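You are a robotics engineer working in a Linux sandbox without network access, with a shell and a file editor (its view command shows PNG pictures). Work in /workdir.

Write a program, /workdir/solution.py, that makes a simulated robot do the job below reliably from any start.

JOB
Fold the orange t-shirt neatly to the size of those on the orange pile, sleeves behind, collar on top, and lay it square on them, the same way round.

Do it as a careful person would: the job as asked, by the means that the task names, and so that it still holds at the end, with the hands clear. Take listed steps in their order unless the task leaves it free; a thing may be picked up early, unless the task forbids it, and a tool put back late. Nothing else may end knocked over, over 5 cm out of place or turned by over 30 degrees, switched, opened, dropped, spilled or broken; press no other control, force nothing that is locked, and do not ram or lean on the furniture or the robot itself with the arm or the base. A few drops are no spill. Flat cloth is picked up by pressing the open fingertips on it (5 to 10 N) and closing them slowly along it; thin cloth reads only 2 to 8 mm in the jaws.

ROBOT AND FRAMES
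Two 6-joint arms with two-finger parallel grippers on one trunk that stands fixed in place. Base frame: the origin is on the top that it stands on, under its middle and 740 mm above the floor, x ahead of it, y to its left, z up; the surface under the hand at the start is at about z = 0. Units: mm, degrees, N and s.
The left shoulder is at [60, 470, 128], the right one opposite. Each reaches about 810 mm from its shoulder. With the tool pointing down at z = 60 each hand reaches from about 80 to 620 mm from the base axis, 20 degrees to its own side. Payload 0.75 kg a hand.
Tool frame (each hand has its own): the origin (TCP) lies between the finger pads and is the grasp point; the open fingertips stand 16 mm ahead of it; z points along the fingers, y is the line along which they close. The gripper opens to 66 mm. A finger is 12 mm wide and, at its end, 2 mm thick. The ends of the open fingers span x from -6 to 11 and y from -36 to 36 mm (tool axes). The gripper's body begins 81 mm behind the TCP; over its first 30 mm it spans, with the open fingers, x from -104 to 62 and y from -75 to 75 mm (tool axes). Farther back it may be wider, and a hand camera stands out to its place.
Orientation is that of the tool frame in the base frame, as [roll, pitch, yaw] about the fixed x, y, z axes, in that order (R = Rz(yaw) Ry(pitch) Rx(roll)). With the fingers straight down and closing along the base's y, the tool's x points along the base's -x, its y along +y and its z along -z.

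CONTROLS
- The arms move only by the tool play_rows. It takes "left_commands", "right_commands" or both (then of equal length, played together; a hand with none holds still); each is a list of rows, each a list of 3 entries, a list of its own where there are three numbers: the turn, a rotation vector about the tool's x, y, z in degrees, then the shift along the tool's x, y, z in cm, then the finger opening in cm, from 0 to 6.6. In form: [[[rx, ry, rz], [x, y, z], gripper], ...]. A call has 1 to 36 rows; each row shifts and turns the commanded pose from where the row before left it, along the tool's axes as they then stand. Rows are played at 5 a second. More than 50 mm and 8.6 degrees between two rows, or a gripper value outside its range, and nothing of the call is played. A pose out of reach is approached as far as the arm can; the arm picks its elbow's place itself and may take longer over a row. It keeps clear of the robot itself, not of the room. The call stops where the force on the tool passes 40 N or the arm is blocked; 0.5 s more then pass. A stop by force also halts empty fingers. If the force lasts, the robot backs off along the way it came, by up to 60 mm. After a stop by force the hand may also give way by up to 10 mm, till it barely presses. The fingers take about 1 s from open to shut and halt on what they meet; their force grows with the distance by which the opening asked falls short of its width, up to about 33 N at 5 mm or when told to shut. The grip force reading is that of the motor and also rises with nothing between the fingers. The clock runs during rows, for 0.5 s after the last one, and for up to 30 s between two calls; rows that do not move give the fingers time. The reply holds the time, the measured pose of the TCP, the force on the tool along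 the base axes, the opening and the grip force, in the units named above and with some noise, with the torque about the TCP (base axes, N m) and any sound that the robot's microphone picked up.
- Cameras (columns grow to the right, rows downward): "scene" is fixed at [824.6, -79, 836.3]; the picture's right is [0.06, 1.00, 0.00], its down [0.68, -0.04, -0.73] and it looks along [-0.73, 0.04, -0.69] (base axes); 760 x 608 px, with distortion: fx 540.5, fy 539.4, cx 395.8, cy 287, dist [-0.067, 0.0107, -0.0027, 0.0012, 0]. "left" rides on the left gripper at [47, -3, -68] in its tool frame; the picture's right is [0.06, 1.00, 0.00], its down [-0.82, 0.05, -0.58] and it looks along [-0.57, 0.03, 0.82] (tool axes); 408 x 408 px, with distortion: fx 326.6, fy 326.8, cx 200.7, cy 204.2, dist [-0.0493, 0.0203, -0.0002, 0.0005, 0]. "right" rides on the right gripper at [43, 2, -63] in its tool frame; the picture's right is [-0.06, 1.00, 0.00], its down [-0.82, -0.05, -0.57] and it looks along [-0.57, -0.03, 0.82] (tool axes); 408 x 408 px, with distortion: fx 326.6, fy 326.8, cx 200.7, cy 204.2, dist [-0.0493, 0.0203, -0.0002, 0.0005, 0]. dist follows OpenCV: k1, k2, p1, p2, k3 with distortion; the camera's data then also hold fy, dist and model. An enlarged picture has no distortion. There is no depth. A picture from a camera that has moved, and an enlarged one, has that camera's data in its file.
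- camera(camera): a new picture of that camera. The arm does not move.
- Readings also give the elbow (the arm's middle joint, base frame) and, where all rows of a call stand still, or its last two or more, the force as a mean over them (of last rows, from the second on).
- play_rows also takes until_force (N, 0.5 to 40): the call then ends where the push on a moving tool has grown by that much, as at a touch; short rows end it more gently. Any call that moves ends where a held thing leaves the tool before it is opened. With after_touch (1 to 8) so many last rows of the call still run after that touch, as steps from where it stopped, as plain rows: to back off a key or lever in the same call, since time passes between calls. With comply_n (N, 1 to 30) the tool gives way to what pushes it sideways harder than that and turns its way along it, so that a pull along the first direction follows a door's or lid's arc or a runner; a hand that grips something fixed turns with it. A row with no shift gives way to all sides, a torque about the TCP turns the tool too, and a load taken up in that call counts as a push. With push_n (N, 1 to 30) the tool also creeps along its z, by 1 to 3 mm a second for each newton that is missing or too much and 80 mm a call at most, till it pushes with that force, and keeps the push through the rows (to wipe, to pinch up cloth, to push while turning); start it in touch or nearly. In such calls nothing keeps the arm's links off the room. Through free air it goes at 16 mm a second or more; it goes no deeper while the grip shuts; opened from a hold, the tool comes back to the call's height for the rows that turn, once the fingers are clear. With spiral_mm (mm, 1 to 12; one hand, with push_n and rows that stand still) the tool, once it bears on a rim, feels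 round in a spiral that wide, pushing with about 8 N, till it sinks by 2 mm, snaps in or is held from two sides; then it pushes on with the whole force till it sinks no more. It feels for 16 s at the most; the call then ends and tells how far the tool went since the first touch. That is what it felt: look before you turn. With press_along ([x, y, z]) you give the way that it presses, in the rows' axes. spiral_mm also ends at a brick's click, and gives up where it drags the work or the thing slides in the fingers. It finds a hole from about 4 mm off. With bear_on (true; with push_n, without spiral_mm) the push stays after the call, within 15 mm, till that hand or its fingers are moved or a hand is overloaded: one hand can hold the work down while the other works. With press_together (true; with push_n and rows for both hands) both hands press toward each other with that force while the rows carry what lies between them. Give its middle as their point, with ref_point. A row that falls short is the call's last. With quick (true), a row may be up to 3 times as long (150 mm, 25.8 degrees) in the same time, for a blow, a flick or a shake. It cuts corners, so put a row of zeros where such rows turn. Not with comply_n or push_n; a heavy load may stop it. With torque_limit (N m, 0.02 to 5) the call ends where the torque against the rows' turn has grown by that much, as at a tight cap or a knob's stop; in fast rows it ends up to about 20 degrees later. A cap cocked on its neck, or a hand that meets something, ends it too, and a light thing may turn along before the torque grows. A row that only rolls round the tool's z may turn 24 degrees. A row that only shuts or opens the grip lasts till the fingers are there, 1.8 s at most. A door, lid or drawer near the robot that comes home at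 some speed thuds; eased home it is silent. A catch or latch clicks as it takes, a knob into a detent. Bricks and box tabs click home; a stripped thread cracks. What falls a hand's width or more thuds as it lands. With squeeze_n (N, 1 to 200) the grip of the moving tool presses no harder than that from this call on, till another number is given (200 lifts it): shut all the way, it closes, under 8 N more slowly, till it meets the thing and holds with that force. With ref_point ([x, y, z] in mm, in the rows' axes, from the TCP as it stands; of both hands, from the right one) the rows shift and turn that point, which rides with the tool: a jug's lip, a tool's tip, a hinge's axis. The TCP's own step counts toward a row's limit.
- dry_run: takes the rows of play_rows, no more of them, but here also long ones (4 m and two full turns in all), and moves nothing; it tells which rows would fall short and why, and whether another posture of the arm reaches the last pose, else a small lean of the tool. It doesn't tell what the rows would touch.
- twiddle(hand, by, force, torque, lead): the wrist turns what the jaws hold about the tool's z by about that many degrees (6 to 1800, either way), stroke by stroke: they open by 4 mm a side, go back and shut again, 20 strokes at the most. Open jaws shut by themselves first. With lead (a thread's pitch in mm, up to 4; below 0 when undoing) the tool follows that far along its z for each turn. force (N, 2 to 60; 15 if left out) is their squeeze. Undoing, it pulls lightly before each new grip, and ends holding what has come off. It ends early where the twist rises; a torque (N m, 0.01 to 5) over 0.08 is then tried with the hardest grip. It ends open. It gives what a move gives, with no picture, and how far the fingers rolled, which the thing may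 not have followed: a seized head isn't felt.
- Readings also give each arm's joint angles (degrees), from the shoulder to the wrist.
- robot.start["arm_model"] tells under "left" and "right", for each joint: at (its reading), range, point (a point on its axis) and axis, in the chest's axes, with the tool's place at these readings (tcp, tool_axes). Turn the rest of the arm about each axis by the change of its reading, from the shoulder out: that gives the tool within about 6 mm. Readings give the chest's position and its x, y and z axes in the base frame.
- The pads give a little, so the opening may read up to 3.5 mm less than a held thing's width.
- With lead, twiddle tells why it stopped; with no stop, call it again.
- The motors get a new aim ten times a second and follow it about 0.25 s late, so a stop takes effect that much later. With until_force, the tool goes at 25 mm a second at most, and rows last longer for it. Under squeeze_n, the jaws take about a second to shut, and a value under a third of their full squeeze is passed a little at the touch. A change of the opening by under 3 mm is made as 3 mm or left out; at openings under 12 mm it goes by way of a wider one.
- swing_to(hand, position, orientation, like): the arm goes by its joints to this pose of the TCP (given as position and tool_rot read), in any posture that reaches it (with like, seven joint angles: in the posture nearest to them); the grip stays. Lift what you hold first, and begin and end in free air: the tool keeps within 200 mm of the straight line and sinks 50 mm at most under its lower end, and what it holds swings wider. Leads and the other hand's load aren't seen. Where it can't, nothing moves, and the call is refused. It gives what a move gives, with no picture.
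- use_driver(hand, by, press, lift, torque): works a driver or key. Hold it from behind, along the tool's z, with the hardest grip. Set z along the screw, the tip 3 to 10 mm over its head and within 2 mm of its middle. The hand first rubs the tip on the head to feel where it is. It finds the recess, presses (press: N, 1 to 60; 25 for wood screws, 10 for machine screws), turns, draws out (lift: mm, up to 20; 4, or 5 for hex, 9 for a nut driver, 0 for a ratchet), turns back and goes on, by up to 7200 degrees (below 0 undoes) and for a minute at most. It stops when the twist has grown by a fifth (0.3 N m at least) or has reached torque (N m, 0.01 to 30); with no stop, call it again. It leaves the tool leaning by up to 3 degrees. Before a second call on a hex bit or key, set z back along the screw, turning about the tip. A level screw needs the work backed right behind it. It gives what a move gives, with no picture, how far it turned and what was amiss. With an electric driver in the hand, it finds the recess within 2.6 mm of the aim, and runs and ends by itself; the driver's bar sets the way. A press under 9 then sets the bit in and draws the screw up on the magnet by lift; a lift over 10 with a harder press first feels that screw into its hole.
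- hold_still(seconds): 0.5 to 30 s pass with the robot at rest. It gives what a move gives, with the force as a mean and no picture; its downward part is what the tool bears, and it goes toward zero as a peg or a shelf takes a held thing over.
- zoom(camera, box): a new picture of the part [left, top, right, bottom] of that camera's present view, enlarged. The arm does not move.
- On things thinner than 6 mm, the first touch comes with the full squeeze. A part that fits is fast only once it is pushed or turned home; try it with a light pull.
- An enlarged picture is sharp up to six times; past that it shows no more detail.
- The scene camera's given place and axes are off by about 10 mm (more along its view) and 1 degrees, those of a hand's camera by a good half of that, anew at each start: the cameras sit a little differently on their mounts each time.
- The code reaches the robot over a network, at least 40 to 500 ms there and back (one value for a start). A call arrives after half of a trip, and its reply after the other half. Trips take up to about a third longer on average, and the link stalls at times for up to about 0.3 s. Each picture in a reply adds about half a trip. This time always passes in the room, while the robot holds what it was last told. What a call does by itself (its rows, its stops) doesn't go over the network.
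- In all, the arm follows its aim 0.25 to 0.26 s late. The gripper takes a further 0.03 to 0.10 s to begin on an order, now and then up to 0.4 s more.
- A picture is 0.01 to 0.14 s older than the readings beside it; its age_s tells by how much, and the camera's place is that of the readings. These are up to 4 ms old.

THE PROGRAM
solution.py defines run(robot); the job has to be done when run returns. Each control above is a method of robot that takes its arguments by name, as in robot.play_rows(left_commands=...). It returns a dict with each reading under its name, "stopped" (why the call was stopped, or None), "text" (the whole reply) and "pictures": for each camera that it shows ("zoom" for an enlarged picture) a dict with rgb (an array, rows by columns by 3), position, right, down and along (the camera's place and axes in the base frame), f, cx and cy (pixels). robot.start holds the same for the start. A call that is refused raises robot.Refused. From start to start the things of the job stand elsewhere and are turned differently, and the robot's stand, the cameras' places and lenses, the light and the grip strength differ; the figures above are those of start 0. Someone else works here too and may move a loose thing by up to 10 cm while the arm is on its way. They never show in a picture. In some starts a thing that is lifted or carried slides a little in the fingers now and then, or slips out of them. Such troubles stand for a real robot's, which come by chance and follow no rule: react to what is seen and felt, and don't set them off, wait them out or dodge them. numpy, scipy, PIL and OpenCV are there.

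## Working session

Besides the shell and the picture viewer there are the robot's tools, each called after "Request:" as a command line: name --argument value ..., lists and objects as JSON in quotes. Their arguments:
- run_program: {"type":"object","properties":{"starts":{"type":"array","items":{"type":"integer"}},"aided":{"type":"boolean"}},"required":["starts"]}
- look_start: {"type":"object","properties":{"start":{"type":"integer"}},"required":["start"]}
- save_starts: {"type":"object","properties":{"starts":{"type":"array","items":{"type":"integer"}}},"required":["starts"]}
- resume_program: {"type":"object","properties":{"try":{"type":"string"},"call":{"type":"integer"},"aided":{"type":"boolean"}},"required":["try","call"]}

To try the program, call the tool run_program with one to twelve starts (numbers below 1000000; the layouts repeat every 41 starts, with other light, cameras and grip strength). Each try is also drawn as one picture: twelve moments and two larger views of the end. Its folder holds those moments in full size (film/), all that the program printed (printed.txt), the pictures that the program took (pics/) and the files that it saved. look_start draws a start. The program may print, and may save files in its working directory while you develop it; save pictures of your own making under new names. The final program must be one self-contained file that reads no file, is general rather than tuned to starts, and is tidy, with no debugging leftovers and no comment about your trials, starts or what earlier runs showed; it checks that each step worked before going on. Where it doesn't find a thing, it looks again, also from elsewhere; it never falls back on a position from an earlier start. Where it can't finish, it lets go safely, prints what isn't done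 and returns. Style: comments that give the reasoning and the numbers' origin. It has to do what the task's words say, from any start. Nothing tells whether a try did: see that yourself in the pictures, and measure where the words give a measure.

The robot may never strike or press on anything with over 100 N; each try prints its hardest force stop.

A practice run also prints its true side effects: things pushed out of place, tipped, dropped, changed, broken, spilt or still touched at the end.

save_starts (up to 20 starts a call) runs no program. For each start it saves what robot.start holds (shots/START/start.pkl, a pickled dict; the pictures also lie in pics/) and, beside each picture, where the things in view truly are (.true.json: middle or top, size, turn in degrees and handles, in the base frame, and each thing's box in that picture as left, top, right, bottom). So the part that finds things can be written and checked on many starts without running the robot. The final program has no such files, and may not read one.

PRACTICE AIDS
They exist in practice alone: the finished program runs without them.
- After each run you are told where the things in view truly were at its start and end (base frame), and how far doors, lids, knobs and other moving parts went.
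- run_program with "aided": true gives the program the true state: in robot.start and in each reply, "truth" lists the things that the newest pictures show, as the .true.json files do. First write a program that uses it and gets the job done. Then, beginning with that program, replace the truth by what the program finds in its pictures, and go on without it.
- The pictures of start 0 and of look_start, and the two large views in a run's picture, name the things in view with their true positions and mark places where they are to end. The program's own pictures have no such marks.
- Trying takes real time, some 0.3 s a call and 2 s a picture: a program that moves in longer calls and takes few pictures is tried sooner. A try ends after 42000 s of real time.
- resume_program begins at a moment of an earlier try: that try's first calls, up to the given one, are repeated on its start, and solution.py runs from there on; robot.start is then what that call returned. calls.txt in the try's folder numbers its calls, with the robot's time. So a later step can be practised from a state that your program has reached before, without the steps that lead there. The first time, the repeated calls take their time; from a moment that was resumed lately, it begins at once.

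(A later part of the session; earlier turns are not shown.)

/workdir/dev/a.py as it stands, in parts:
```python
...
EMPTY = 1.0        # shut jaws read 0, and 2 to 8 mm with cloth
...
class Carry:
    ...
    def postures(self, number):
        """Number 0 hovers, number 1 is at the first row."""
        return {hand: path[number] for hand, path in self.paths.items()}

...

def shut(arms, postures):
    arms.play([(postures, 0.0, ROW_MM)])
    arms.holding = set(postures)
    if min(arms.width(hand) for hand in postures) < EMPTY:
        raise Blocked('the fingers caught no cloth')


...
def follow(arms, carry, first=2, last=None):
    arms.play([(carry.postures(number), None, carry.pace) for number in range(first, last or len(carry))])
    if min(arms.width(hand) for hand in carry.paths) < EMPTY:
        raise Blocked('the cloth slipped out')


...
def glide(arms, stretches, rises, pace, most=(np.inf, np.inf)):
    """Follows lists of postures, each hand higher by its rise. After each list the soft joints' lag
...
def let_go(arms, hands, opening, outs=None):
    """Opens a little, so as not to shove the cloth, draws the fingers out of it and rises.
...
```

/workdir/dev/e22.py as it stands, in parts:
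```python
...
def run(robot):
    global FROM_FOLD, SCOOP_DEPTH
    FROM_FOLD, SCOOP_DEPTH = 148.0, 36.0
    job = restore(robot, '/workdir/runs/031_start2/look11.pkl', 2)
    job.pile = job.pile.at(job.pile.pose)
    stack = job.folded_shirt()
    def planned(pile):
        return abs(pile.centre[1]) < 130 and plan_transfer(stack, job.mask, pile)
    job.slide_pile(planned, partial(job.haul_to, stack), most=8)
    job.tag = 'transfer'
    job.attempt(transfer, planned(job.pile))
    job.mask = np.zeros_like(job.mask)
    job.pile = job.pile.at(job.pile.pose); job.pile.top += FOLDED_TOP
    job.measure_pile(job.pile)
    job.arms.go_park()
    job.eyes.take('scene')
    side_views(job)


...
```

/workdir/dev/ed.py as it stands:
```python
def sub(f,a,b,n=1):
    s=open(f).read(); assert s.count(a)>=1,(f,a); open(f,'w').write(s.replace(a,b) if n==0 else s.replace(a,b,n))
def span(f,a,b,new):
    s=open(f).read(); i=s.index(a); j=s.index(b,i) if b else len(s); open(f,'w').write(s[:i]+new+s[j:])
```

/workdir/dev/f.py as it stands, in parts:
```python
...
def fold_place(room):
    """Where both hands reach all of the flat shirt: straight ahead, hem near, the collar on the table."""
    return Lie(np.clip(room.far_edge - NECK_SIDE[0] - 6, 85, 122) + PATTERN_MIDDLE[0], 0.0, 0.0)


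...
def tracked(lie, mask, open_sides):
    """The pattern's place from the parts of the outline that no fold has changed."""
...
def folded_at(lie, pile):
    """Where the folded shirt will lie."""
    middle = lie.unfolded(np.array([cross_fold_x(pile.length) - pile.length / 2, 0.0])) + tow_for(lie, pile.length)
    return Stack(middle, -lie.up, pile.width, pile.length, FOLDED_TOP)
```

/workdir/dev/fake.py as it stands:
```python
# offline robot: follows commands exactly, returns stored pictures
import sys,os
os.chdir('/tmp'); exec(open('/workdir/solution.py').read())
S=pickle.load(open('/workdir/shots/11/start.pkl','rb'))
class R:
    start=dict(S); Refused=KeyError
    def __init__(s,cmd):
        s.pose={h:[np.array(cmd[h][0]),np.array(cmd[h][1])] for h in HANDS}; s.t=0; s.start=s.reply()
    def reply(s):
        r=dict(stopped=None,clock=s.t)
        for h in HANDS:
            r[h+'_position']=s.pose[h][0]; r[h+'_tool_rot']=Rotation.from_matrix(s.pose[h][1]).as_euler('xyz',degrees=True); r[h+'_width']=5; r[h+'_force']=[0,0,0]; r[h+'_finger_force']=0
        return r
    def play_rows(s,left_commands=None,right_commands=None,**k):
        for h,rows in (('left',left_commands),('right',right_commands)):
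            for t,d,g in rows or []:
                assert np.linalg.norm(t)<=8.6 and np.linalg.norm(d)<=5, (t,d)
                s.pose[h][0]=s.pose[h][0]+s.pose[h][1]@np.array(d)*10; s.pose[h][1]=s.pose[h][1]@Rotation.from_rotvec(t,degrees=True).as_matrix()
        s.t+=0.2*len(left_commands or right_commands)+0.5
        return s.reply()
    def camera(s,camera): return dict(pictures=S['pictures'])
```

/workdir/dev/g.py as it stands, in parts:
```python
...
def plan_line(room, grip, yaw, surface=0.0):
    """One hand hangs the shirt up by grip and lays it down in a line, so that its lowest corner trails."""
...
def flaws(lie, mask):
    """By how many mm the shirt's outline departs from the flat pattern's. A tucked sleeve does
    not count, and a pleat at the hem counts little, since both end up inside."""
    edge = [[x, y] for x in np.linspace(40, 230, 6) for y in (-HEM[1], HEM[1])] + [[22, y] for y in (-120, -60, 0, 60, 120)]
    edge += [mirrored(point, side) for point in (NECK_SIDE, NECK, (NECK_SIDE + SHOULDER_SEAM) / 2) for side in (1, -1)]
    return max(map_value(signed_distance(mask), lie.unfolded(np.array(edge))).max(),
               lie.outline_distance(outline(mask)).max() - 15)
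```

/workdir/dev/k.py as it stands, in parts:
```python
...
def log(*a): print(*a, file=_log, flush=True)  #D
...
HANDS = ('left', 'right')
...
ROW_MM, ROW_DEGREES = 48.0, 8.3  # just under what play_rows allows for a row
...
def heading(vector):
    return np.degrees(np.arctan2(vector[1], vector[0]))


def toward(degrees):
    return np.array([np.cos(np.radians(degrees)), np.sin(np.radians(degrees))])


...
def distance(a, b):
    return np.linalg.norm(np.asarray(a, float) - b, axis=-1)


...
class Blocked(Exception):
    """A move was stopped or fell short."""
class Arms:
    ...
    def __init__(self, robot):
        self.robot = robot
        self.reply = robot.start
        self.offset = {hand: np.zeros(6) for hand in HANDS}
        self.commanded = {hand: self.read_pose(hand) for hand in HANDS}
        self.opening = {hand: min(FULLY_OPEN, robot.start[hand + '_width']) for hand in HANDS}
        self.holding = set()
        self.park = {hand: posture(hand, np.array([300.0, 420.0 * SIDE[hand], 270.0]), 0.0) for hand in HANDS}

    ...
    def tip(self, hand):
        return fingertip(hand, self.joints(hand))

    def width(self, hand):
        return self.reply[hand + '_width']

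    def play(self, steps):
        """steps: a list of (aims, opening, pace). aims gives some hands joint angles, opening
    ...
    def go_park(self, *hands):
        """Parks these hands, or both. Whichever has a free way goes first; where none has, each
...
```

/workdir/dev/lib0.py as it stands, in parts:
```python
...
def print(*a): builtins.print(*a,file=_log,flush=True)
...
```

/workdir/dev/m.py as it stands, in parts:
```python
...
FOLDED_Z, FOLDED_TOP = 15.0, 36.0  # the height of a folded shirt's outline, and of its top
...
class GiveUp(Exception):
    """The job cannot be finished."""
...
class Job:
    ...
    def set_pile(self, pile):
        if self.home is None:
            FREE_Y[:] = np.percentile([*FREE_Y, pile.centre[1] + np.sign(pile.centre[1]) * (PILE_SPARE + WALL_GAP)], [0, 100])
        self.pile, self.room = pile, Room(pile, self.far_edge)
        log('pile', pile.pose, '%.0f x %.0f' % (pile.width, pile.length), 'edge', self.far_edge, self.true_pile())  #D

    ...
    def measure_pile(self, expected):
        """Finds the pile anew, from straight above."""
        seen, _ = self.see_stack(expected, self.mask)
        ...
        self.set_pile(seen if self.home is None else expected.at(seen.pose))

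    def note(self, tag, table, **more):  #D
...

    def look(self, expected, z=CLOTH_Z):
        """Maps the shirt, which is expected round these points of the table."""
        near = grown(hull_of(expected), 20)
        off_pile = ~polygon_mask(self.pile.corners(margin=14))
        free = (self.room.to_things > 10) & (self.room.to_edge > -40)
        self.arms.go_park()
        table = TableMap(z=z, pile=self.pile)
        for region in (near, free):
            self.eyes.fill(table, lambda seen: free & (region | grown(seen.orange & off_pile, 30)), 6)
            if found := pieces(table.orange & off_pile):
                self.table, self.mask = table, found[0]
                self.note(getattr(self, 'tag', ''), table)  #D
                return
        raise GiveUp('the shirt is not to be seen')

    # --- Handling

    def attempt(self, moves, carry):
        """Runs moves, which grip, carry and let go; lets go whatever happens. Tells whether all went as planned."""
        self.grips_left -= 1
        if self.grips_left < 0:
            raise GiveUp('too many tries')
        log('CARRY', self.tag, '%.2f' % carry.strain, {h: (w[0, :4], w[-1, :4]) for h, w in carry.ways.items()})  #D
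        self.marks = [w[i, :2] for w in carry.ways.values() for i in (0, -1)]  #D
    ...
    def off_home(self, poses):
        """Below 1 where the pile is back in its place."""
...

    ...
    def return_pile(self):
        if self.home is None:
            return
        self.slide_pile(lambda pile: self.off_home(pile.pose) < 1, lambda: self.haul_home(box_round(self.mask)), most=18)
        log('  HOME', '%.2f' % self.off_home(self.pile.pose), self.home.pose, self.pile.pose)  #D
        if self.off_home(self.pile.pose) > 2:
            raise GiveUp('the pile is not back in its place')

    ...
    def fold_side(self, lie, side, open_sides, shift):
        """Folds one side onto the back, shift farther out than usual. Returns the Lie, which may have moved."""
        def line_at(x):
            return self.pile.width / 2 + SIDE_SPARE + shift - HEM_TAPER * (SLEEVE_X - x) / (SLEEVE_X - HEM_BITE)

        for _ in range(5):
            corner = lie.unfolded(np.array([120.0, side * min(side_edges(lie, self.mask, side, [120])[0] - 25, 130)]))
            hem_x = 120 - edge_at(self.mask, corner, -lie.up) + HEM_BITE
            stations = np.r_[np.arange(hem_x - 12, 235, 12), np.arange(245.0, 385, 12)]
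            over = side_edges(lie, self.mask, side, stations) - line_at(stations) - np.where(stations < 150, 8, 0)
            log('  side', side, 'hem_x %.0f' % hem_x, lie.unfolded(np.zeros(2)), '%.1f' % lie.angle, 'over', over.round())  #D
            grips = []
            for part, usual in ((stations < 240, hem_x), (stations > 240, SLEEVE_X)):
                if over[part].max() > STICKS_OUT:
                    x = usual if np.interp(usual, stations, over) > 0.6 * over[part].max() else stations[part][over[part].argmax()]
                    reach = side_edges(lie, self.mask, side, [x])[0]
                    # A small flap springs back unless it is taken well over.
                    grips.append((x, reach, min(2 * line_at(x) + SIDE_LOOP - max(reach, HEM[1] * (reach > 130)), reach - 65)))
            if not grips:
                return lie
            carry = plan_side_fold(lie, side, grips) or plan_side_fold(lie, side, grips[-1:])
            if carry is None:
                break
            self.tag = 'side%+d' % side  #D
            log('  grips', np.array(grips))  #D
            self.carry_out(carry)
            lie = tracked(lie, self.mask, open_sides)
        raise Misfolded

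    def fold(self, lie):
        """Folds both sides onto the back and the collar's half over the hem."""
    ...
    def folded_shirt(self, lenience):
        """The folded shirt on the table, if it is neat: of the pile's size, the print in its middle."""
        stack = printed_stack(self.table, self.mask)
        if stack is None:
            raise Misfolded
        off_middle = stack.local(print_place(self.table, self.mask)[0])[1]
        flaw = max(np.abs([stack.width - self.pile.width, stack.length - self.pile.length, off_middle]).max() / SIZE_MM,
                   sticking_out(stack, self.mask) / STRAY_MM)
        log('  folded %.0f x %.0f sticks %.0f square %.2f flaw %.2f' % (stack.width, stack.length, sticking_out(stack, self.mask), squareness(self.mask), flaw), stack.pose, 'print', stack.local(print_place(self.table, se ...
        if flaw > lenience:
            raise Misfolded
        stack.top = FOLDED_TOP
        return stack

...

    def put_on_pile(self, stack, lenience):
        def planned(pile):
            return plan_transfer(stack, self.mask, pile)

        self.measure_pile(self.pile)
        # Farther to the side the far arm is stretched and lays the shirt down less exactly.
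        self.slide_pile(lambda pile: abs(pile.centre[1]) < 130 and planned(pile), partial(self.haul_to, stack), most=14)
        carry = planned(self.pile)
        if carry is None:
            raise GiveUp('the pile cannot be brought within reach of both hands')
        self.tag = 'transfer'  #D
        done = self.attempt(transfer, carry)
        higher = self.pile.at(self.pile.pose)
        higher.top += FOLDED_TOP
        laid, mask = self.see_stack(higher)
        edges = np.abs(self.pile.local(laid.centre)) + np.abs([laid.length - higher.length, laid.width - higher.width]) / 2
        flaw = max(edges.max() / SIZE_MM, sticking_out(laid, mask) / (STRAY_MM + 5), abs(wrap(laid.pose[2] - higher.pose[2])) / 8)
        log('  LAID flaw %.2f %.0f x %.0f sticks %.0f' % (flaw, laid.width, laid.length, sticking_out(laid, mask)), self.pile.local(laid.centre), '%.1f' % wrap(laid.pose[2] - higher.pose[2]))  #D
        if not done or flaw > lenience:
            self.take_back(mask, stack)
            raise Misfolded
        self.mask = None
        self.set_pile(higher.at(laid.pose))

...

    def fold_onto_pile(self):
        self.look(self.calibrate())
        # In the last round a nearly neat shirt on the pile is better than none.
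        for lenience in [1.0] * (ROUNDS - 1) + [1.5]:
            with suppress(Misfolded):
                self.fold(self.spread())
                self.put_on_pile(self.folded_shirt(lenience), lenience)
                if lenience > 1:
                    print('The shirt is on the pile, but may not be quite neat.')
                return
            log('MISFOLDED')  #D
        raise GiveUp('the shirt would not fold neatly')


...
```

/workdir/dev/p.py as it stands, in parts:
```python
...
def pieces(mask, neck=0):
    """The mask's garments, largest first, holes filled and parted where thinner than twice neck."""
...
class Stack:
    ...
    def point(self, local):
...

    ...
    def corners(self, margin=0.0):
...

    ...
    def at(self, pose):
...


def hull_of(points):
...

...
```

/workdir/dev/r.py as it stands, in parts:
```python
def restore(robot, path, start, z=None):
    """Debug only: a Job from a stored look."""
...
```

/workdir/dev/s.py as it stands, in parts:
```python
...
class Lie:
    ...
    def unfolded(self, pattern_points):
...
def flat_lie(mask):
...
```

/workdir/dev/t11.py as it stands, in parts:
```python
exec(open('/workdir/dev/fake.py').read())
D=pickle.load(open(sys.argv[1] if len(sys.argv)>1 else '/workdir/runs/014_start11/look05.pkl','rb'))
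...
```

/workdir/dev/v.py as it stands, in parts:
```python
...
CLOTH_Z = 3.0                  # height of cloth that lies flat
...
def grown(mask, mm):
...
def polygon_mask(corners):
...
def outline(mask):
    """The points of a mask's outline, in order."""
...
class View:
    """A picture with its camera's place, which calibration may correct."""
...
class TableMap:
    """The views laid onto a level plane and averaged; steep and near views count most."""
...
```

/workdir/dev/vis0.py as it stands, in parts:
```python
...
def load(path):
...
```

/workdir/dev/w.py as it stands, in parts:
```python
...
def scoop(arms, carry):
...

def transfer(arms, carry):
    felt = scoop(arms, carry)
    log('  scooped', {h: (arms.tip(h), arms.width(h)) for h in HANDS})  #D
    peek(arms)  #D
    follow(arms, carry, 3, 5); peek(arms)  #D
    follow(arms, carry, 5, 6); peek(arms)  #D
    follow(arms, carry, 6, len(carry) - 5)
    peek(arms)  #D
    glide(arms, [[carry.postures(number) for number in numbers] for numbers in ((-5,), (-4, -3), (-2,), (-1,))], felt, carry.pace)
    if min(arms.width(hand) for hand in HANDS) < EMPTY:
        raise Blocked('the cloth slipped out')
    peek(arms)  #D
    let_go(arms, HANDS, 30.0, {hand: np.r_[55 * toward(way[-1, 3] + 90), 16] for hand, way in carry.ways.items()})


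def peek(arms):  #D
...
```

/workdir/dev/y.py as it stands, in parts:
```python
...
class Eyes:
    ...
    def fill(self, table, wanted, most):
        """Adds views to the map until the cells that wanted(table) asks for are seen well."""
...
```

```bash
cd /workdir/dev; python - <<'E'
from ed import *
span('w.py','def transfer(arms, carry):',None,'''def transfer(arms, carry):
    felt = scoop(arms, carry)
    log('  scooped', {h: (arms.tip(h), arms.width(h)) for h in HANDS})  #D
    try:
        follow(arms, carry, 3, len(carry) - 5)
        glide(arms, [[carry.postures(number) for number in numbers] for numbers in ((-5,), (-4, -3), (-2,), (-1,))],
              felt, carry.pace)
        check_grip(arms, HANDS)
    except Blocked:
        # What a hand still holds goes back to the bare table, the way it came.
        reached = 1 + np.argmin(distance(carry.ways['left'][:, :3], arms.tip('left')))
        arms.play([(carry.postures(number), None, carry.pace) for number in range(max(reached, 3), 2, -1)])
        raise
    let_go(arms, HANDS, 30.0, {hand: np.r_[55 * toward(way[-1, 3] + 90), 16] for hand, way in carry.ways.items()})
''')
sub('a.py','''def shut(arms, postures):
    arms.play([(postures, 0.0, ROW_MM)])
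    arms.holding = set(postures)
    if min(arms.width(hand) for hand in postures) < EMPTY:
        raise Blocked('the fingers caught no cloth')
''','''def check_grip(arms, hands):
    if min(arms.width(hand) for hand in hands) < EMPTY:
        raise Blocked('no cloth in the fingers')


def shut(arms, postures):
    arms.play([(postures, 0.0, ROW_MM)])
    arms.holding = set(postures)
    check_grip(arms, postures)
''')
sub('a.py','''    if min(arms.width(hand) for hand in carry.paths) < EMPTY:
        raise Blocked('the cloth slipped out')
''','''    check_grip(arms, carry.paths)
''')
sub('m.py','self.off_home(pile.pose) < 1, lambda','self.off_home(pile.pose) < 1.25, lambda')
sub('m.py','''        if flaw > lenience:
            raise Misfolded
        stack.top''','''        planned = folded_at(fold_place(self.room), self.pile)
        if flaw > lenience or distance(stack.corners(), planned.corners()).max() > 100:
            raise Misfolded
        stack.top''')
sub('m.py','''    def put_on_pile(self, stack, lenience):
''','''    def put_on_pile(self, stack, lenience):
        """Brings the pile within reach and lays the folded shirt on it. Tells whether it lies well there."""
''')
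span('m.py','        if not done or flaw > lenience:','    def fold_onto_pile','''        if done and flaw < lenience:
            self.mask = None
            self.set_pile(higher.at(laid.pose))
            return True
        self.home = self.home or self.pile
        if done or not self.find_shirt(np.vstack([stack.corners(), outline(mask)]), FOLDED_Z):
            self.take_off_pile()
        self.measure_pile(self.pile)
        return False

    def take_off_pile(self):
        """Lifts the shirt off the pile by a shoulder, and lays it on the table."""
        for side in (1, -1):
            shoulder = self.pile.point(np.array([self.pile.length / 2 - 45, side * 50.0]))
            if carry := plan_line(self.room, shoulder, heading(self.pile.up) + 90, self.pile.top + 8):
                self.tag = 'off'  #D
                self.attempt(pinch_and_carry, carry)
                if self.find_shirt(carry.footprint):
                    return
        self.mask = None
        raise GiveUp('the shirt does not lie neatly on the pile')

''')
span('m.py','    def look(self','    # --- Handling','''    def find_shirt(self, expected, z=CLOTH_Z):
        """Maps the shirt, which is expected round these points of the table. Tells whether it was seen."""
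        near = grown(hull_of(expected), 20)
        off_pile = ~polygon_mask(self.pile.corners(margin=14))
        free = (self.room.to_things > 10) & (self.room.to_edge > -40)
        self.arms.go_park()
        table = TableMap(z=z, pile=self.pile)
        for region in (near, free):
            self.eyes.fill(table, lambda seen: free & (region | grown(seen.orange & off_pile, 30)), 6)
            if found := pieces(table.orange & off_pile):
                self.table, self.mask = table, found[0]
                self.note(getattr(self, 'tag', ''), table)  #D
                return True
        return False

    def look(self, expected, z=CLOTH_Z):
        if not self.find_shirt(expected, z):
            raise GiveUp('the shirt is not to be seen')

''')
sub('m.py','''                self.put_on_pile(self.folded_shirt(lenience), lenience)
''','''                while not self.put_on_pile(self.folded_shirt(lenience), lenience):
                    continue
''')
E
cat > t7.py <<'E'
exec(open('/workdir/dev/fake.py').read())
f0='/workdir/runs/031_start2/look08.pkl'
D=pickle.load(open(f0,'rb'))
job=restore(R(D['commanded']),f0,2); job.pile.top=42.
fs=iter(['031_start2/look09','031_start2/look10','031_start2/look11'])
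def look(expected,z=CLOTH_Z):
    D=pickle.load(open('/workdir/runs/%s.pkl'%next(fs),'rb'))
    def mk(d):
        v = View.__new__(View); v.__dict__.update(d); return v
    job.table=TableMap([mk(d) for d in D['views']],z,pile=job.pile); job.mask=pieces(job.table.orange&~polygon_mask(job.pile.corners(14)))[0]
job.look=look; job.see_stack=lambda e,s=None:(e,polygon_mask(e.corners()))
lie=tracked(flat_lie(job.mask),job.mask,(1,-1)); print(lie.unfolded(np.zeros(2)),lie.angle,flaws(lie,job.mask))
job.fold(lie); print(job.put_on_pile(job.folded_shirt(1.),1.)); print(job.return_pile())
E
./build.sh k.py v.py c.py y.py p.py s.py a.py g.py f.py u.py w.py m.py r.py; rm -f /tmp/log.txt; OMP_NUM_THREADS=1 python t7.py; grep -v "  play" /tmp/log.txt | cut -c1-200; cat t10.py
```

```text
2267 ../solution.py
[106.4  -0.5] 1.8254206033807574 1.9685991491802355
True
None
pile [322.6 391.3 159.6] 177 x 224 edge 586.0 []
  side 1 hem_x 33 [106.4  -0.5] 1.8 over [ 66.  70.  74.  72.  72.  73.  70.  72.  71.  70.  70.  77.  78.  77.  77.  76.  75.  75.  73.  73.  92. 101.  91. 100. 108. 111. 112. 113. 105.  88.]
  grips [[ 33.  158.   34.9]
 [318.  197.   11.4]]
CARRY side+1 0.73 {'right': (array([ 134.6,  151.5,    0. , -178.2]), array([ 137.5,   60.4,   14. , -178.2])), 'left': (array([ 418.2,  199.6,    0. , -178.2]), array([ 423.1,   46. ,   14. , -178.2]
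pinched [('right', array([134. , 146.5,  -3. ]), array([134.6, 151.5,  -0. ]), 5), ('left', array([414.2, 202.6,  -3. ]), array([418.2, 199.6,  -0. ]), 5)]
  side 1 hem_x 29 [97.7  2. ] 2.8 over [-20. -19. -16. -15. -14. -12. -10. -10.  -7.  -6.  -5.  -5.   6.   6.   6.   7.   7.   7.   2.   1.   2.   2.   2.   1.   3.   3.   3.   4.   3.   4.   3.]
  side -1 hem_x 27 [97.7  2. ] 2.8 over [ 71.  72.  71.  71.  71.  71.  72.  71.  70.  71.  70.  71.  77.  77.  78.  76.  76.  76.  77.  75.  89.  94.  93.  96.  95.  98. 105. 107. 103.  96.  80.]
  grips [[ 27.  158.   30.4]
 [318.  184.   20.2]]
CARRY side-1 0.84 {'left': (array([ 132. , -147.5,    0. ,    2.8]), array([127.3, -52. ,  14. ,   2.8])), 'right': (array([ 423.9, -159.3,    0. ,    2.8]), array([417.5, -27.7,  14. ,   2.8]))}
pinched [('left', array([ 131.4, -142.5,   -3. ]), array([ 132. , -147.5,   -0. ]), 5), ('right', array([ 420.1, -162.5,   -3. ]), array([ 423.9, -159.3,   -0. ]), 5)]
  side -1 hem_x 29 [93.   2.1] 1.7 over [-6. -5. -6. -4. -4. -4. -4. -6. -4. -4. -4. -2.  6.  6.  8.  8.  8.  8.  8.  8.  8.  9.  8.  8. 11. 12. 13. 15. 15. 16. 22.]
  shoulders [np.float64(232.0), np.float64(221.0)] [92.9  6. ] 0.6107542671611157 [array([ 68.,  83.,  92.,  90.,  95.,  99., 100.]), array([ 83.,  86.,  91.,  91.,  92.,  98., 107.])]
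CARRY cross 0.14 {'left': (array([ 508.2,   78.5,    0. , -269.4]), array([ 103.5,   74.2,   22. , -269.4])), 'right': (array([ 498.6,  -57.6,    0. , -269.4]), array([ 116. ,  -61.7,   22. , -269.4])
pinched [('left', array([504.4,  81.8,  -3. ]), array([508.2,  78.5,  -0. ]), 5), ('right', array([495. , -61.1,  -3. ]), array([498.6, -57.6,  -0. ]), 5)]
  folded 186 x 238 sticks 8 square 0.88 flaw 0.64 [ 169.     3.  -179.9] print [-18.7  -4.1]
  seen [322.6 391.3 159.6] 177 x 224 expected [322.6 391.3 159.6]
pile [322.6 391.3 159.6] 177 x 224 edge 586.0 []
  push to [296.  246.5 179.6] total 9.5 lean 16.0
PUSH ['left'] 4.2 s
  felt {'left': np.float64(0.15143290609113436)}
  seen [296.  246.5 179.6] 177 x 224 expected [296.  246.5 179.6]
pile [296.  246.5 179.6] 177 x 224 edge 586.0 []
  push to [419.2 258.5 191.6] total 8.2 lean 16.0
PUSH ['left'] 0.0 s
  felt {'left': np.float64(0.5581474244914393)}
  seen [ 419.2  258.5 -168.4] 177 x 224 expected [ 419.2  258.5 -168.4]
pile [ 419.2  258.5 -168.4] 177 x 224 edge 586.0 []
  push to [ 439.3   51.9 -180.4] total 6.7 lean 16.0
PUSH ['left'] 0.0 s
  felt {'left': np.float64(-1.014781205204148)}
  seen [439.3  51.9 179.6] 177 x 224 expected [439.3  51.9 179.6]
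pile [439.3  51.9 179.6] 177 x 224 edge 586.0 []
CARRY transfer 0.10 {'right': (array([ 140.1,  -98.3,   25.4, -179.9]), array([ 406.4,    5.9,   73. , -180.4])), 'left': (array([ 139.8,  103.2,   25.4, -359.9]), array([ 407.1,   97.3,   73. , -360.
  felt {'right': np.float64(-1.3728175691067825), 'left': np.float64(-1.2956695940369052)}
  scooped {'left': (array([139.9,  43.2,  26.1]), 5), 'right': (array([140. , -38.3,  26. ]), 5)}
  LAID flaw 0.08 177 x 224 sticks 1 [0. 0.] 0.0
pile [439.3  51.9 179.6] 177 x 224 edge 586.0 []
  push to [ 398.1 -151.6  167.6] total 7.7 lean 32.0
PUSH ['left'] 2.2 s
  felt {'left': np.float64(-1.9999999999999787)}
  seen [ 398.1 -151.6  167.6] 177 x 224 expected [ 398.1 -151.6  167.6]
pile [ 398.1 -151.6  167.6] 177 x 224 edge 586.0 []
  push to [360.5  71.6 211.6] total 6.0 lean 16.0
PUSH ['right'] 0.0 s
  felt {'right': np.float64(-1.6461539863402948)}
  seen [ 360.5   71.6 -148.4] 177 x 224 expected [ 360.5   71.6 -148.4]
pile [ 360.5   71.6 -148.4] 177 x 224 edge 586.0 []
  push to [ 306.5  279.3 -192.4] total 4.4 lean 32.0
PUSH ['right'] 0.0 s
  felt {'right': np.float64(-1.9999999999999147)}
  seen [306.5 279.3 167.6] 177 x 224 expected [306.5 279.3 167.6]
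pile [306.5 279.3 167.6] 177 x 224 edge 586.0 []
  push to [321.4 341.4 155.6] total 2.5 lean 16.0
PUSH ['left'] 0.0 s
  felt {'left': np.float64(-1.0330271180890485)}
  seen [321.4 341.4 155.6] 177 x 224 expected [321.4 341.4 155.6]
pile [321.4 341.4 155.6] 177 x 224 edge 586.0 []
  HOME 0.76 [306.6 345.1 152. ] [321.4 341.4 155.6]
# offline spreading decisions: t10.py RUN_startS:n,n ...
exec(open('/workdir/dev/looks.py').read().split("if __name__")[0])
from multiprocessing import Pool
class Stop(Exception): pass
def one(a):
    d,ns=a.split(':'); s=int(d.split('start')[1])%41
    class F: start=pickle.load(open(f'/workdir/shots/{s}/start.pkl','rb'))
    job=Job(F); ims=[]
    for n in ns.split(','):
        f=f'/workdir/runs/{d}/look{int(n):02d}.pkl'
        if not os.path.exists(f): continue
        D,p,T=load_look(f); FREE_Y[:]=[-620,620]; job.far_edge=D['edge']; job.set_pile(p)
        job.table,job.mask=T,pieces(T.orange&~polygon_mask(p.corners(14)))[0]; job.tag=''
        if os.environ.get('PARK'): job.set_pile(p.at(np.array([420.,400*np.sign(p.centre[1]),180])))
        job.make_room=lambda:0
        def co(c,z=0): raise Stop(c)
        job.carry_out=co; t=time.time()
        im=show(T.colour); lie=job.folds.lie(job.mask)
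        try: job.spread(); txt='FLAT'
        except GiveUp as e: txt='GIVEUP'
        except Stop as e:
            c=e.args[0]; txt=f'{job.tag} {c.strain*30:.0f}'
            for h,w in c.ways.items():
                cv2.polylines(im,[px(w[:,:2]).astype(np.int32)],False,(255,0,0) if h=='left' else (0,0,255),1); cv2.circle(im,ipx(w[0,:2]),5,(0,0,0),2)
        txt=f'{s}:{n} m{lie.match:.2f} '+txt+' %.0fs'%(time.time()-t)
        im=cv2.resize(im[30:420,130:590],None,fx=.58,fy=.58,interpolation=cv2.INTER_AREA); cv2.putText(im,txt,(3,12),0,.45,(255,0,255),1); ims.append(im)
    return ims
save('/tmp/a.png',tile(sum(Pool(2).map(one,sys.argv[1:],1),[]),6))
```

```bash
cd /workdir/dev; python - <<'E'
from ed import *
sub('m.py','np.arange(245.0, 385, 12)','np.arange(245.0, 360, 12)')
E
head -12 looks.py | cut -c1-200; OMP_NUM_THREADS=1 python t10.py 031_start0:8,9,10 031_start1:5,6 031_start11:5,6 031_start12:10,11 031_start17:8 031_start2:7 031_start20:4,5 031_start27:12,13 031_start8:11,12 031_start9:10
```

```text
exec(open('/workdir/dev/d.py').read())
import glob
def load_look(f,z=CLOTH_Z):
    D=pickle.load(open(f,'rb')); p=Stack(**{k:D['pile'][k] for k in ('centre','up','width','length','top')})
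    return D,p,TableMap([mkview(d) for d in D['views']],z,pile=p)
def crop_look(f,half=150,scale=1.0):
    D,p,T=load_look(f); im=show(T.colour)
    m=pieces(T.orange&~polygon_mask(p.corners(14)))[0]
    for t in D['truth'] or []:
        if 'own_corners' in t:
            for k,c in enumerate(t['own_corners']): cv2.circle(im,ipx(c[:2]),3,(255,0,0) if k<2 else (0,0,255),-1)
            cv2.circle(im,ipx(t['neck'][:2]),3,(0,160,0),-1)
```

View /tmp/a.png

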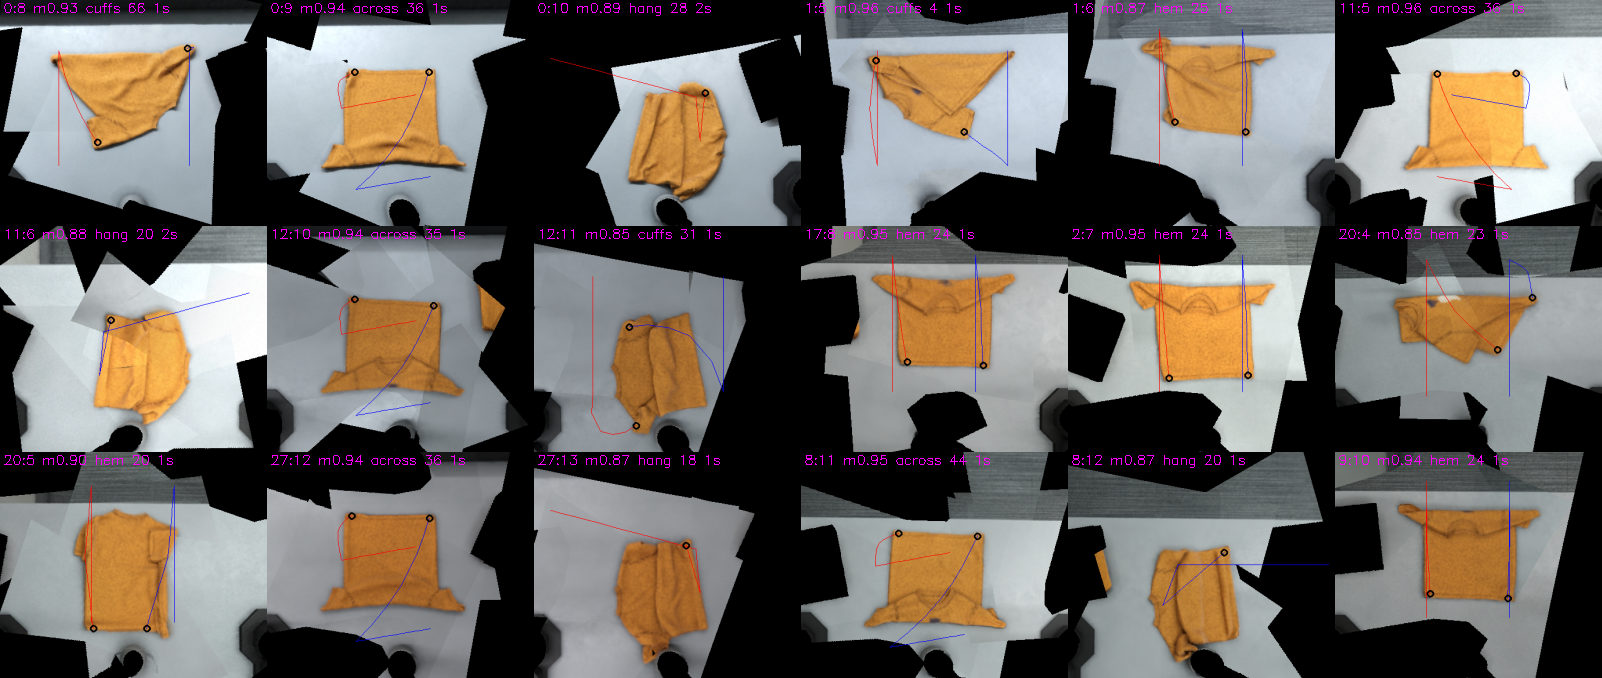

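```bash
cd /workdir/dev; ./build.sh k.py v.py c.py y.py p.py s.py a.py g.py f.py u.py w.py m.py; free -m
```

```text
2245 ../solution.py
               total        used        free      shared  buff/cache   available
Mem:            3984         359        3466          13         385        3624
Swap:              0           0           0
```

Request:
run_program --starts '[3,4,6,7,10,13,15,16,18,19,21,25]' --aided true

```text
start 3: the program ran to its end; ended at 807 s after 387 calls; force stops 0; side effects: none; picture: runs/034_start3/film.png
truly, at the start (base frame, mm): orange t-shirt middle [371.0, -69.0, 28.0], its own corners (two of the hem, then the upper outer ends) [[427.0, -104.0, 2.0], [424.0, -12.0, 2.0], [403.0, 23.0, 1.0], [390.0, -160.0, 1.0]], the middle of its top edge [282.0, -21.0, 2.0], 21% lying open; folded orange t-shirt middle [304.0, 364.0, 31.0], turned 63.0 degrees; folded orange t-shirt middle [310.0, 366.0, 10.0], turned 61.0 degrees
truly, at the end (base frame, mm): orange t-shirt middle [341.0, 366.0, 62.0], its own corners (two of the hem, then the upper outer ends) [[264.0, 365.0, 54.0], [277.0, 436.0, 54.0], [348.0, 408.0, 64.0], [329.0, 301.0, 51.0]], the middle of its top edge [258.0, 397.0, 47.0], 23% lying open; folded orange t-shirt middle [331.0, 360.0, 31.0], turned 66.0 degrees; folded orange t-shirt middle [329.0, 359.0, 10.0], turned 67.0 degrees

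start 4: the program ran to its end; ended at 810 s after 358 calls; force stops 0; side effects: none; picture: runs/034_start4/film.png
truly, at the start (base frame, mm): orange t-shirt middle [400.0, 46.0, 28.0], its own corners (two of the hem, then the upper outer ends) [[465.0, 37.0, 2.0], [425.0, 120.0, 2.0], [391.0, 143.0, 1.0], [455.0, -29.0, 1.0]], the middle of its top edge [299.0, 53.0, 2.0], 20% lying open; folded orange t-shirt middle [396.0, 338.0, 31.0], turned 90.0 degrees; folded orange t-shirt middle [397.0, 347.0, 10.0], turned 88.0 degrees
truly, at the end (base frame, mm): orange t-shirt middle [419.0, 347.0, 63.0], its own corners (two of the hem, then the upper outer ends) [[324.0, 323.0, 51.0], [340.0, 381.0, 57.0], [434.0, 377.0, 54.0], [438.0, 308.0, 51.0]], the middle of its top edge [337.0, 347.0, 48.0], 21% lying open; folded orange t-shirt middle [419.0, 347.0, 31.0], turned 88.0 degrees; folded orange t-shirt middle [410.0, 348.0, 10.0], turned 88.0 degrees

start 6: the program ran to its end; ended at 1250 s after 549 calls; force stops 0; side effects: none; picture: runs/034_start6/film.png
truly, at the start (base frame, mm): orange t-shirt middle [91.0, 171.0, 28.0], its own corners (two of the hem, then the upper outer ends) [[38.0, 210.0, 2.0], [35.0, 118.0, 2.0], [54.0, 82.0, 1.0], [78.0, 264.0, 1.0]], the middle of its top edge [178.0, 118.0, 2.0], 21% lying open; folded orange t-shirt middle [161.0, -274.0, 31.0], turned -107.0 degrees; folded orange t-shirt middle [157.0, -281.0, 10.0], turned -110.0 degrees
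truly, at the end (base frame, mm): orange t-shirt middle [314.0, 78.0, 9.0], its own corners (two of the hem, then the upper outer ends) [[243.0, -187.0, 4.0], [398.0, 32.0, 3.0], [214.0, 321.0, 16.0], [483.0, -11.0, 1.0]], the middle of its top edge [338.0, 186.0, 3.0], 52% lying open; folded orange t-shirt middle [165.0, -260.0, 31.0], turned -115.0 degrees; folded orange t-shirt middle [165.0, -262.0, 10.0], turned -118.0 degrees
Not done: too many tries

start 7: the program ran to its end; ended at 1276 s after 603 calls; force stops 0; side effects: club pile was pushed out of place; picture: runs/034_start7/film.png
truly, at the start (base frame, mm): orange t-shirt middle [175.0, 191.0, 28.0], its own corners (two of the hem, then the upper outer ends) [[110.0, 195.0, 2.0], [157.0, 116.0, 2.0], [193.0, 96.0, 1.0], [114.0, 262.0, 1.0]], the middle of its top edge [277.0, 193.0, 2.0], 20% lying open; folded orange t-shirt middle [172.0, -184.0, 31.0], turned -78.0 degrees; folded orange t-shirt middle [174.0, -186.0, 10.0], turned -81.0 degrees
truly, at the end (base frame, mm): orange t-shirt middle [430.0, 22.0, 5.0], its own corners (two of the hem, then the upper outer ends) [[228.0, -127.0, 2.0], [224.0, 188.0, 6.0], [517.0, 264.0, 7.0], [543.0, -221.0, 15.0]], the middle of its top edge [437.0, 11.0, 6.0], 72% lying open; folded orange t-shirt middle [376.0, -392.0, 31.0], turned 76.0 degrees; folded orange t-shirt middle [374.0, -390.0, 10.0], turned 72.0 degrees
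Not done: too many tries
Not done: the pile is not back in its place

start 10: the program ran to its end; ended at 849 s after 351 calls; force stops 0; side effects: none; picture: runs/034_start10/film.png
truly, at the start (base frame, mm): orange t-shirt middle [334.0, -87.0, 28.0], its own corners (two of the hem, then the upper outer ends) [[392.0, -117.0, 2.0], [381.0, -26.0, 2.0], [357.0, 7.0, 1.0], [361.0, -176.0, 1.0]], the middle of its top edge [240.0, -47.0, 2.0], 21% lying open
truly, at the end (base frame, mm): orange t-shirt middle [343.0, 388.0, 62.0], its own corners (two of the hem, then the upper outer ends) [[278.0, 322.0, 61.0], [260.0, 356.0, 49.0], [321.0, 441.0, 54.0], [352.0, 332.0, 63.0]], the middle of its top edge [259.0, 348.0, 45.0], 24% lying open; folded orange t-shirt middle [339.0, 384.0, 31.0], turned 118.0 degrees

start 13: the program ran to its end; ended at 1073 s after 473 calls; force stops 0; side effects: none; picture: runs/034_start13/film.png
truly, at the start (base frame, mm): orange t-shirt middle [382.0, 12.0, 28.0], its own corners (two of the hem, then the upper outer ends) [[447.0, 16.0, 2.0], [392.0, 89.0, 2.0], [355.0, 105.0, 1.0], [450.0, -51.0, 1.0]], the middle of its top edge [281.0, 0.0, 2.0], 20% lying open; folded orange t-shirt middle [408.0, 428.0, 31.0], turned 95.0 degrees; folded orange t-shirt middle [406.0, 434.0, 10.0], turned 93.0 degrees
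truly, at the end (base frame, mm): orange t-shirt middle [435.0, 427.0, 62.0], its own corners (two of the hem, then the upper outer ends) [[349.0, 404.0, 48.0], [360.0, 446.0, 50.0], [453.0, 460.0, 46.0], [462.0, 384.0, 55.0]], the middle of its top edge [336.0, 410.0, 56.0], 23% lying open; folded orange t-shirt middle [419.0, 436.0, 31.0], turned 99.0 degrees; folded orange t-shirt middle [417.0, 430.0, 10.0], turned 96.0 degrees

start 15: the program ran to its end; ended at 1045 s after 435 calls; force stops 0; side effects: none; picture: runs/034_start15/film.png
truly, at the start (base frame, mm): orange t-shirt middle [318.0, 55.0, 28.0], its own corners (two of the hem, then the upper outer ends) [[380.0, 35.0, 2.0], [355.0, 123.0, 2.0], [325.0, 151.0, 1.0], [359.0, -29.0, 1.0]], the middle of its top edge [219.0, 79.0, 2.0], 20% lying open
truly, at the end (base frame, mm): orange t-shirt middle [364.0, 450.0, 60.0], its own corners (two of the hem, then the upper outer ends) [[268.0, 402.0, 52.0], [286.0, 452.0, 48.0], [354.0, 477.0, 62.0], [360.0, 373.0, 63.0]], the middle of its top edge [267.0, 438.0, 44.0], 24% lying open; folded orange t-shirt middle [362.0, 446.0, 31.0], turned 93.0 degrees; folded orange t-shirt middle [356.0, 443.0, 10.0], turned 93.0 degrees

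start 16: the program ran to its end; ended at 787 s after 380 calls; force stops 0; side effects: none; picture: runs/034_start16/film.png
truly, at the start (base frame, mm): orange t-shirt middle [300.0, -15.0, 28.0], its own corners (two of the hem, then the upper outer ends) [[352.0, -54.0, 2.0], [357.0, 37.0, 2.0], [339.0, 74.0, 1.0], [310.0, -107.0, 1.0]], the middle of its top edge [215.0, 41.0, 2.0], 21% lying open; folded orange t-shirt middle [375.0, 286.0, 31.0], turned 85.0 degrees; folded orange t-shirt middle [377.0, 299.0, 10.0], turned 82.0 degrees
truly, at the end (base frame, mm): orange t-shirt middle [397.0, 274.0, 61.0], its own corners (two of the hem, then the upper outer ends) [[305.0, 262.0, 50.0], [317.0, 334.0, 61.0], [414.0, 315.0, 51.0], [401.0, 215.0, 57.0]], the middle of its top edge [311.0, 288.0, 50.0], 24% lying open; folded orange t-shirt middle [395.0, 274.0, 31.0], turned 85.0 degrees; folded orange t-shirt middle [384.0, 282.0, 10.0], turned 85.0 degrees

start 18: the program ran to its end; ended at 775 s after 355 calls; force stops 0; side effects: none; picture: runs/034_start18/film.png
truly, at the start (base frame, mm): orange t-shirt middle [292.0, 37.0, 28.0], its own corners (two of the hem, then the upper outer ends) [[343.0, -4.0, 2.0], [352.0, 87.0, 2.0], [335.0, 124.0, 1.0], [299.0, -56.0, 1.0]], the middle of its top edge [209.0, 96.0, 2.0], 21% lying open; folded orange t-shirt middle [330.0, 406.0, 31.0], turned 88.0 degrees; folded orange t-shirt middle [332.0, 416.0, 10.0], turned 85.0 degrees
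truly, at the end (base frame, mm): orange t-shirt middle [335.0, 409.0, 60.0], its own corners (two of the hem, then the upper outer ends) [[257.0, 371.0, 47.0], [259.0, 407.0, 50.0], [326.0, 459.0, 62.0], [333.0, 364.0, 63.0]], the middle of its top edge [238.0, 402.0, 49.0], 24% lying open; folded orange t-shirt middle [335.0, 401.0, 31.0], turned 96.0 degrees; folded orange t-shirt middle [331.0, 397.0, 10.0], turned 96.0 degrees

start 19: the program ran to its end; ended at 1529 s after 630 calls; force stops 0; side effects: none; picture: runs/034_start19/film.png
truly, at the start (base frame, mm): orange t-shirt middle [113.0, 195.0, 28.0], its own corners (two of the hem, then the upper outer ends) [[48.0, 186.0, 2.0], [110.0, 117.0, 2.0], [149.0, 105.0, 1.0], [40.0, 252.0, 1.0]], the middle of its top edge [213.0, 217.0, 2.0], 20% lying open; folded orange t-shirt middle [148.0, -205.0, 31.0], turned -62.0 degrees; folded orange t-shirt middle [150.0, -216.0, 10.0], turned -65.0 degrees
truly, at the end (base frame, mm): orange t-shirt middle [522.0, 324.0, 16.0], its own corners (two of the hem, then the upper outer ends) [[426.0, 160.0, 13.0], [560.0, 272.0, 17.0], [553.0, 322.0, 12.0], [453.0, 195.0, 5.0]], the middle of its top edge [607.0, 285.0, 2.0], 29% lying open; folded orange t-shirt middle [141.0, -210.0, 31.0], turned -56.0 degrees; folded orange t-shirt middle [141.0, -212.0, 10.0], turned -56.0 degrees
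Not done: too many tries

start 21: the program ran to its end; ended at 1124 s after 500 calls; force stops 0; side effects: none; picture: runs/034_start21/film.png
truly, at the start (base frame, mm): orange t-shirt middle [334.0, 33.0, 28.0], its own corners (two of the hem, then the upper outer ends) [[399.0, 24.0, 2.0], [359.0, 107.0, 2.0], [325.0, 130.0, 1.0], [389.0, -42.0, 1.0]], the middle of its top edge [233.0, 40.0, 2.0], 21% lying open; folded orange t-shirt middle [373.0, 440.0, 31.0], turned 87.0 degrees; folded orange t-shirt middle [375.0, 452.0, 10.0], turned 84.0 degrees
truly, at the end (base frame, mm): orange t-shirt middle [505.0, 0.0, 12.0], its own corners (two of the hem, then the upper outer ends) [[543.0, 233.0, 2.0], [374.0, 36.0, 12.0], [545.0, -286.0, 8.0], [552.0, 203.0, 6.0]], the middle of its top edge [454.0, -44.0, 2.0], 33% lying open; folded orange t-shirt middle [373.0, 440.0, 31.0], turned 87.0 degrees; folded orange t-shirt middle [375.0, 452.0, 10.0], turned 84.0 degrees
Not done: too many tries

start 25: the program ran to its end; ended at 979 s after 473 calls; force stops 0; side effects: none; picture: runs/034_start25/film.png
truly, at the start (base frame, mm): orange t-shirt middle [144.0, 236.0, 28.0], its own corners (two of the hem, then the upper outer ends) [[84.0, 263.0, 2.0], [100.0, 172.0, 2.0], [127.0, 141.0, 1.0], [111.0, 324.0, 1.0]], the middle of its top edge [240.0, 203.0, 2.0], 20% lying open; folded orange t-shirt middle [146.0, -199.0, 31.0], turned -92.0 degrees; folded orange t-shirt middle [144.0, -210.0, 10.0], turned -95.0 degrees
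truly, at the end (base frame, mm): orange t-shirt middle [146.0, -204.0, 58.0], its own corners (two of the hem, then the upper outer ends) [[254.0, -195.0, 53.0], [227.0, -222.0, 57.0], [109.0, -216.0, 57.0], [170.0, -148.0, 58.0]], the middle of its top edge [251.0, -227.0, 52.0], 26% lying open; folded orange t-shirt middle [157.0, -209.0, 31.0], turned -97.0 degrees; folded orange t-shirt middle [163.0, -214.0, 10.0], turned -100.0 degrees
```

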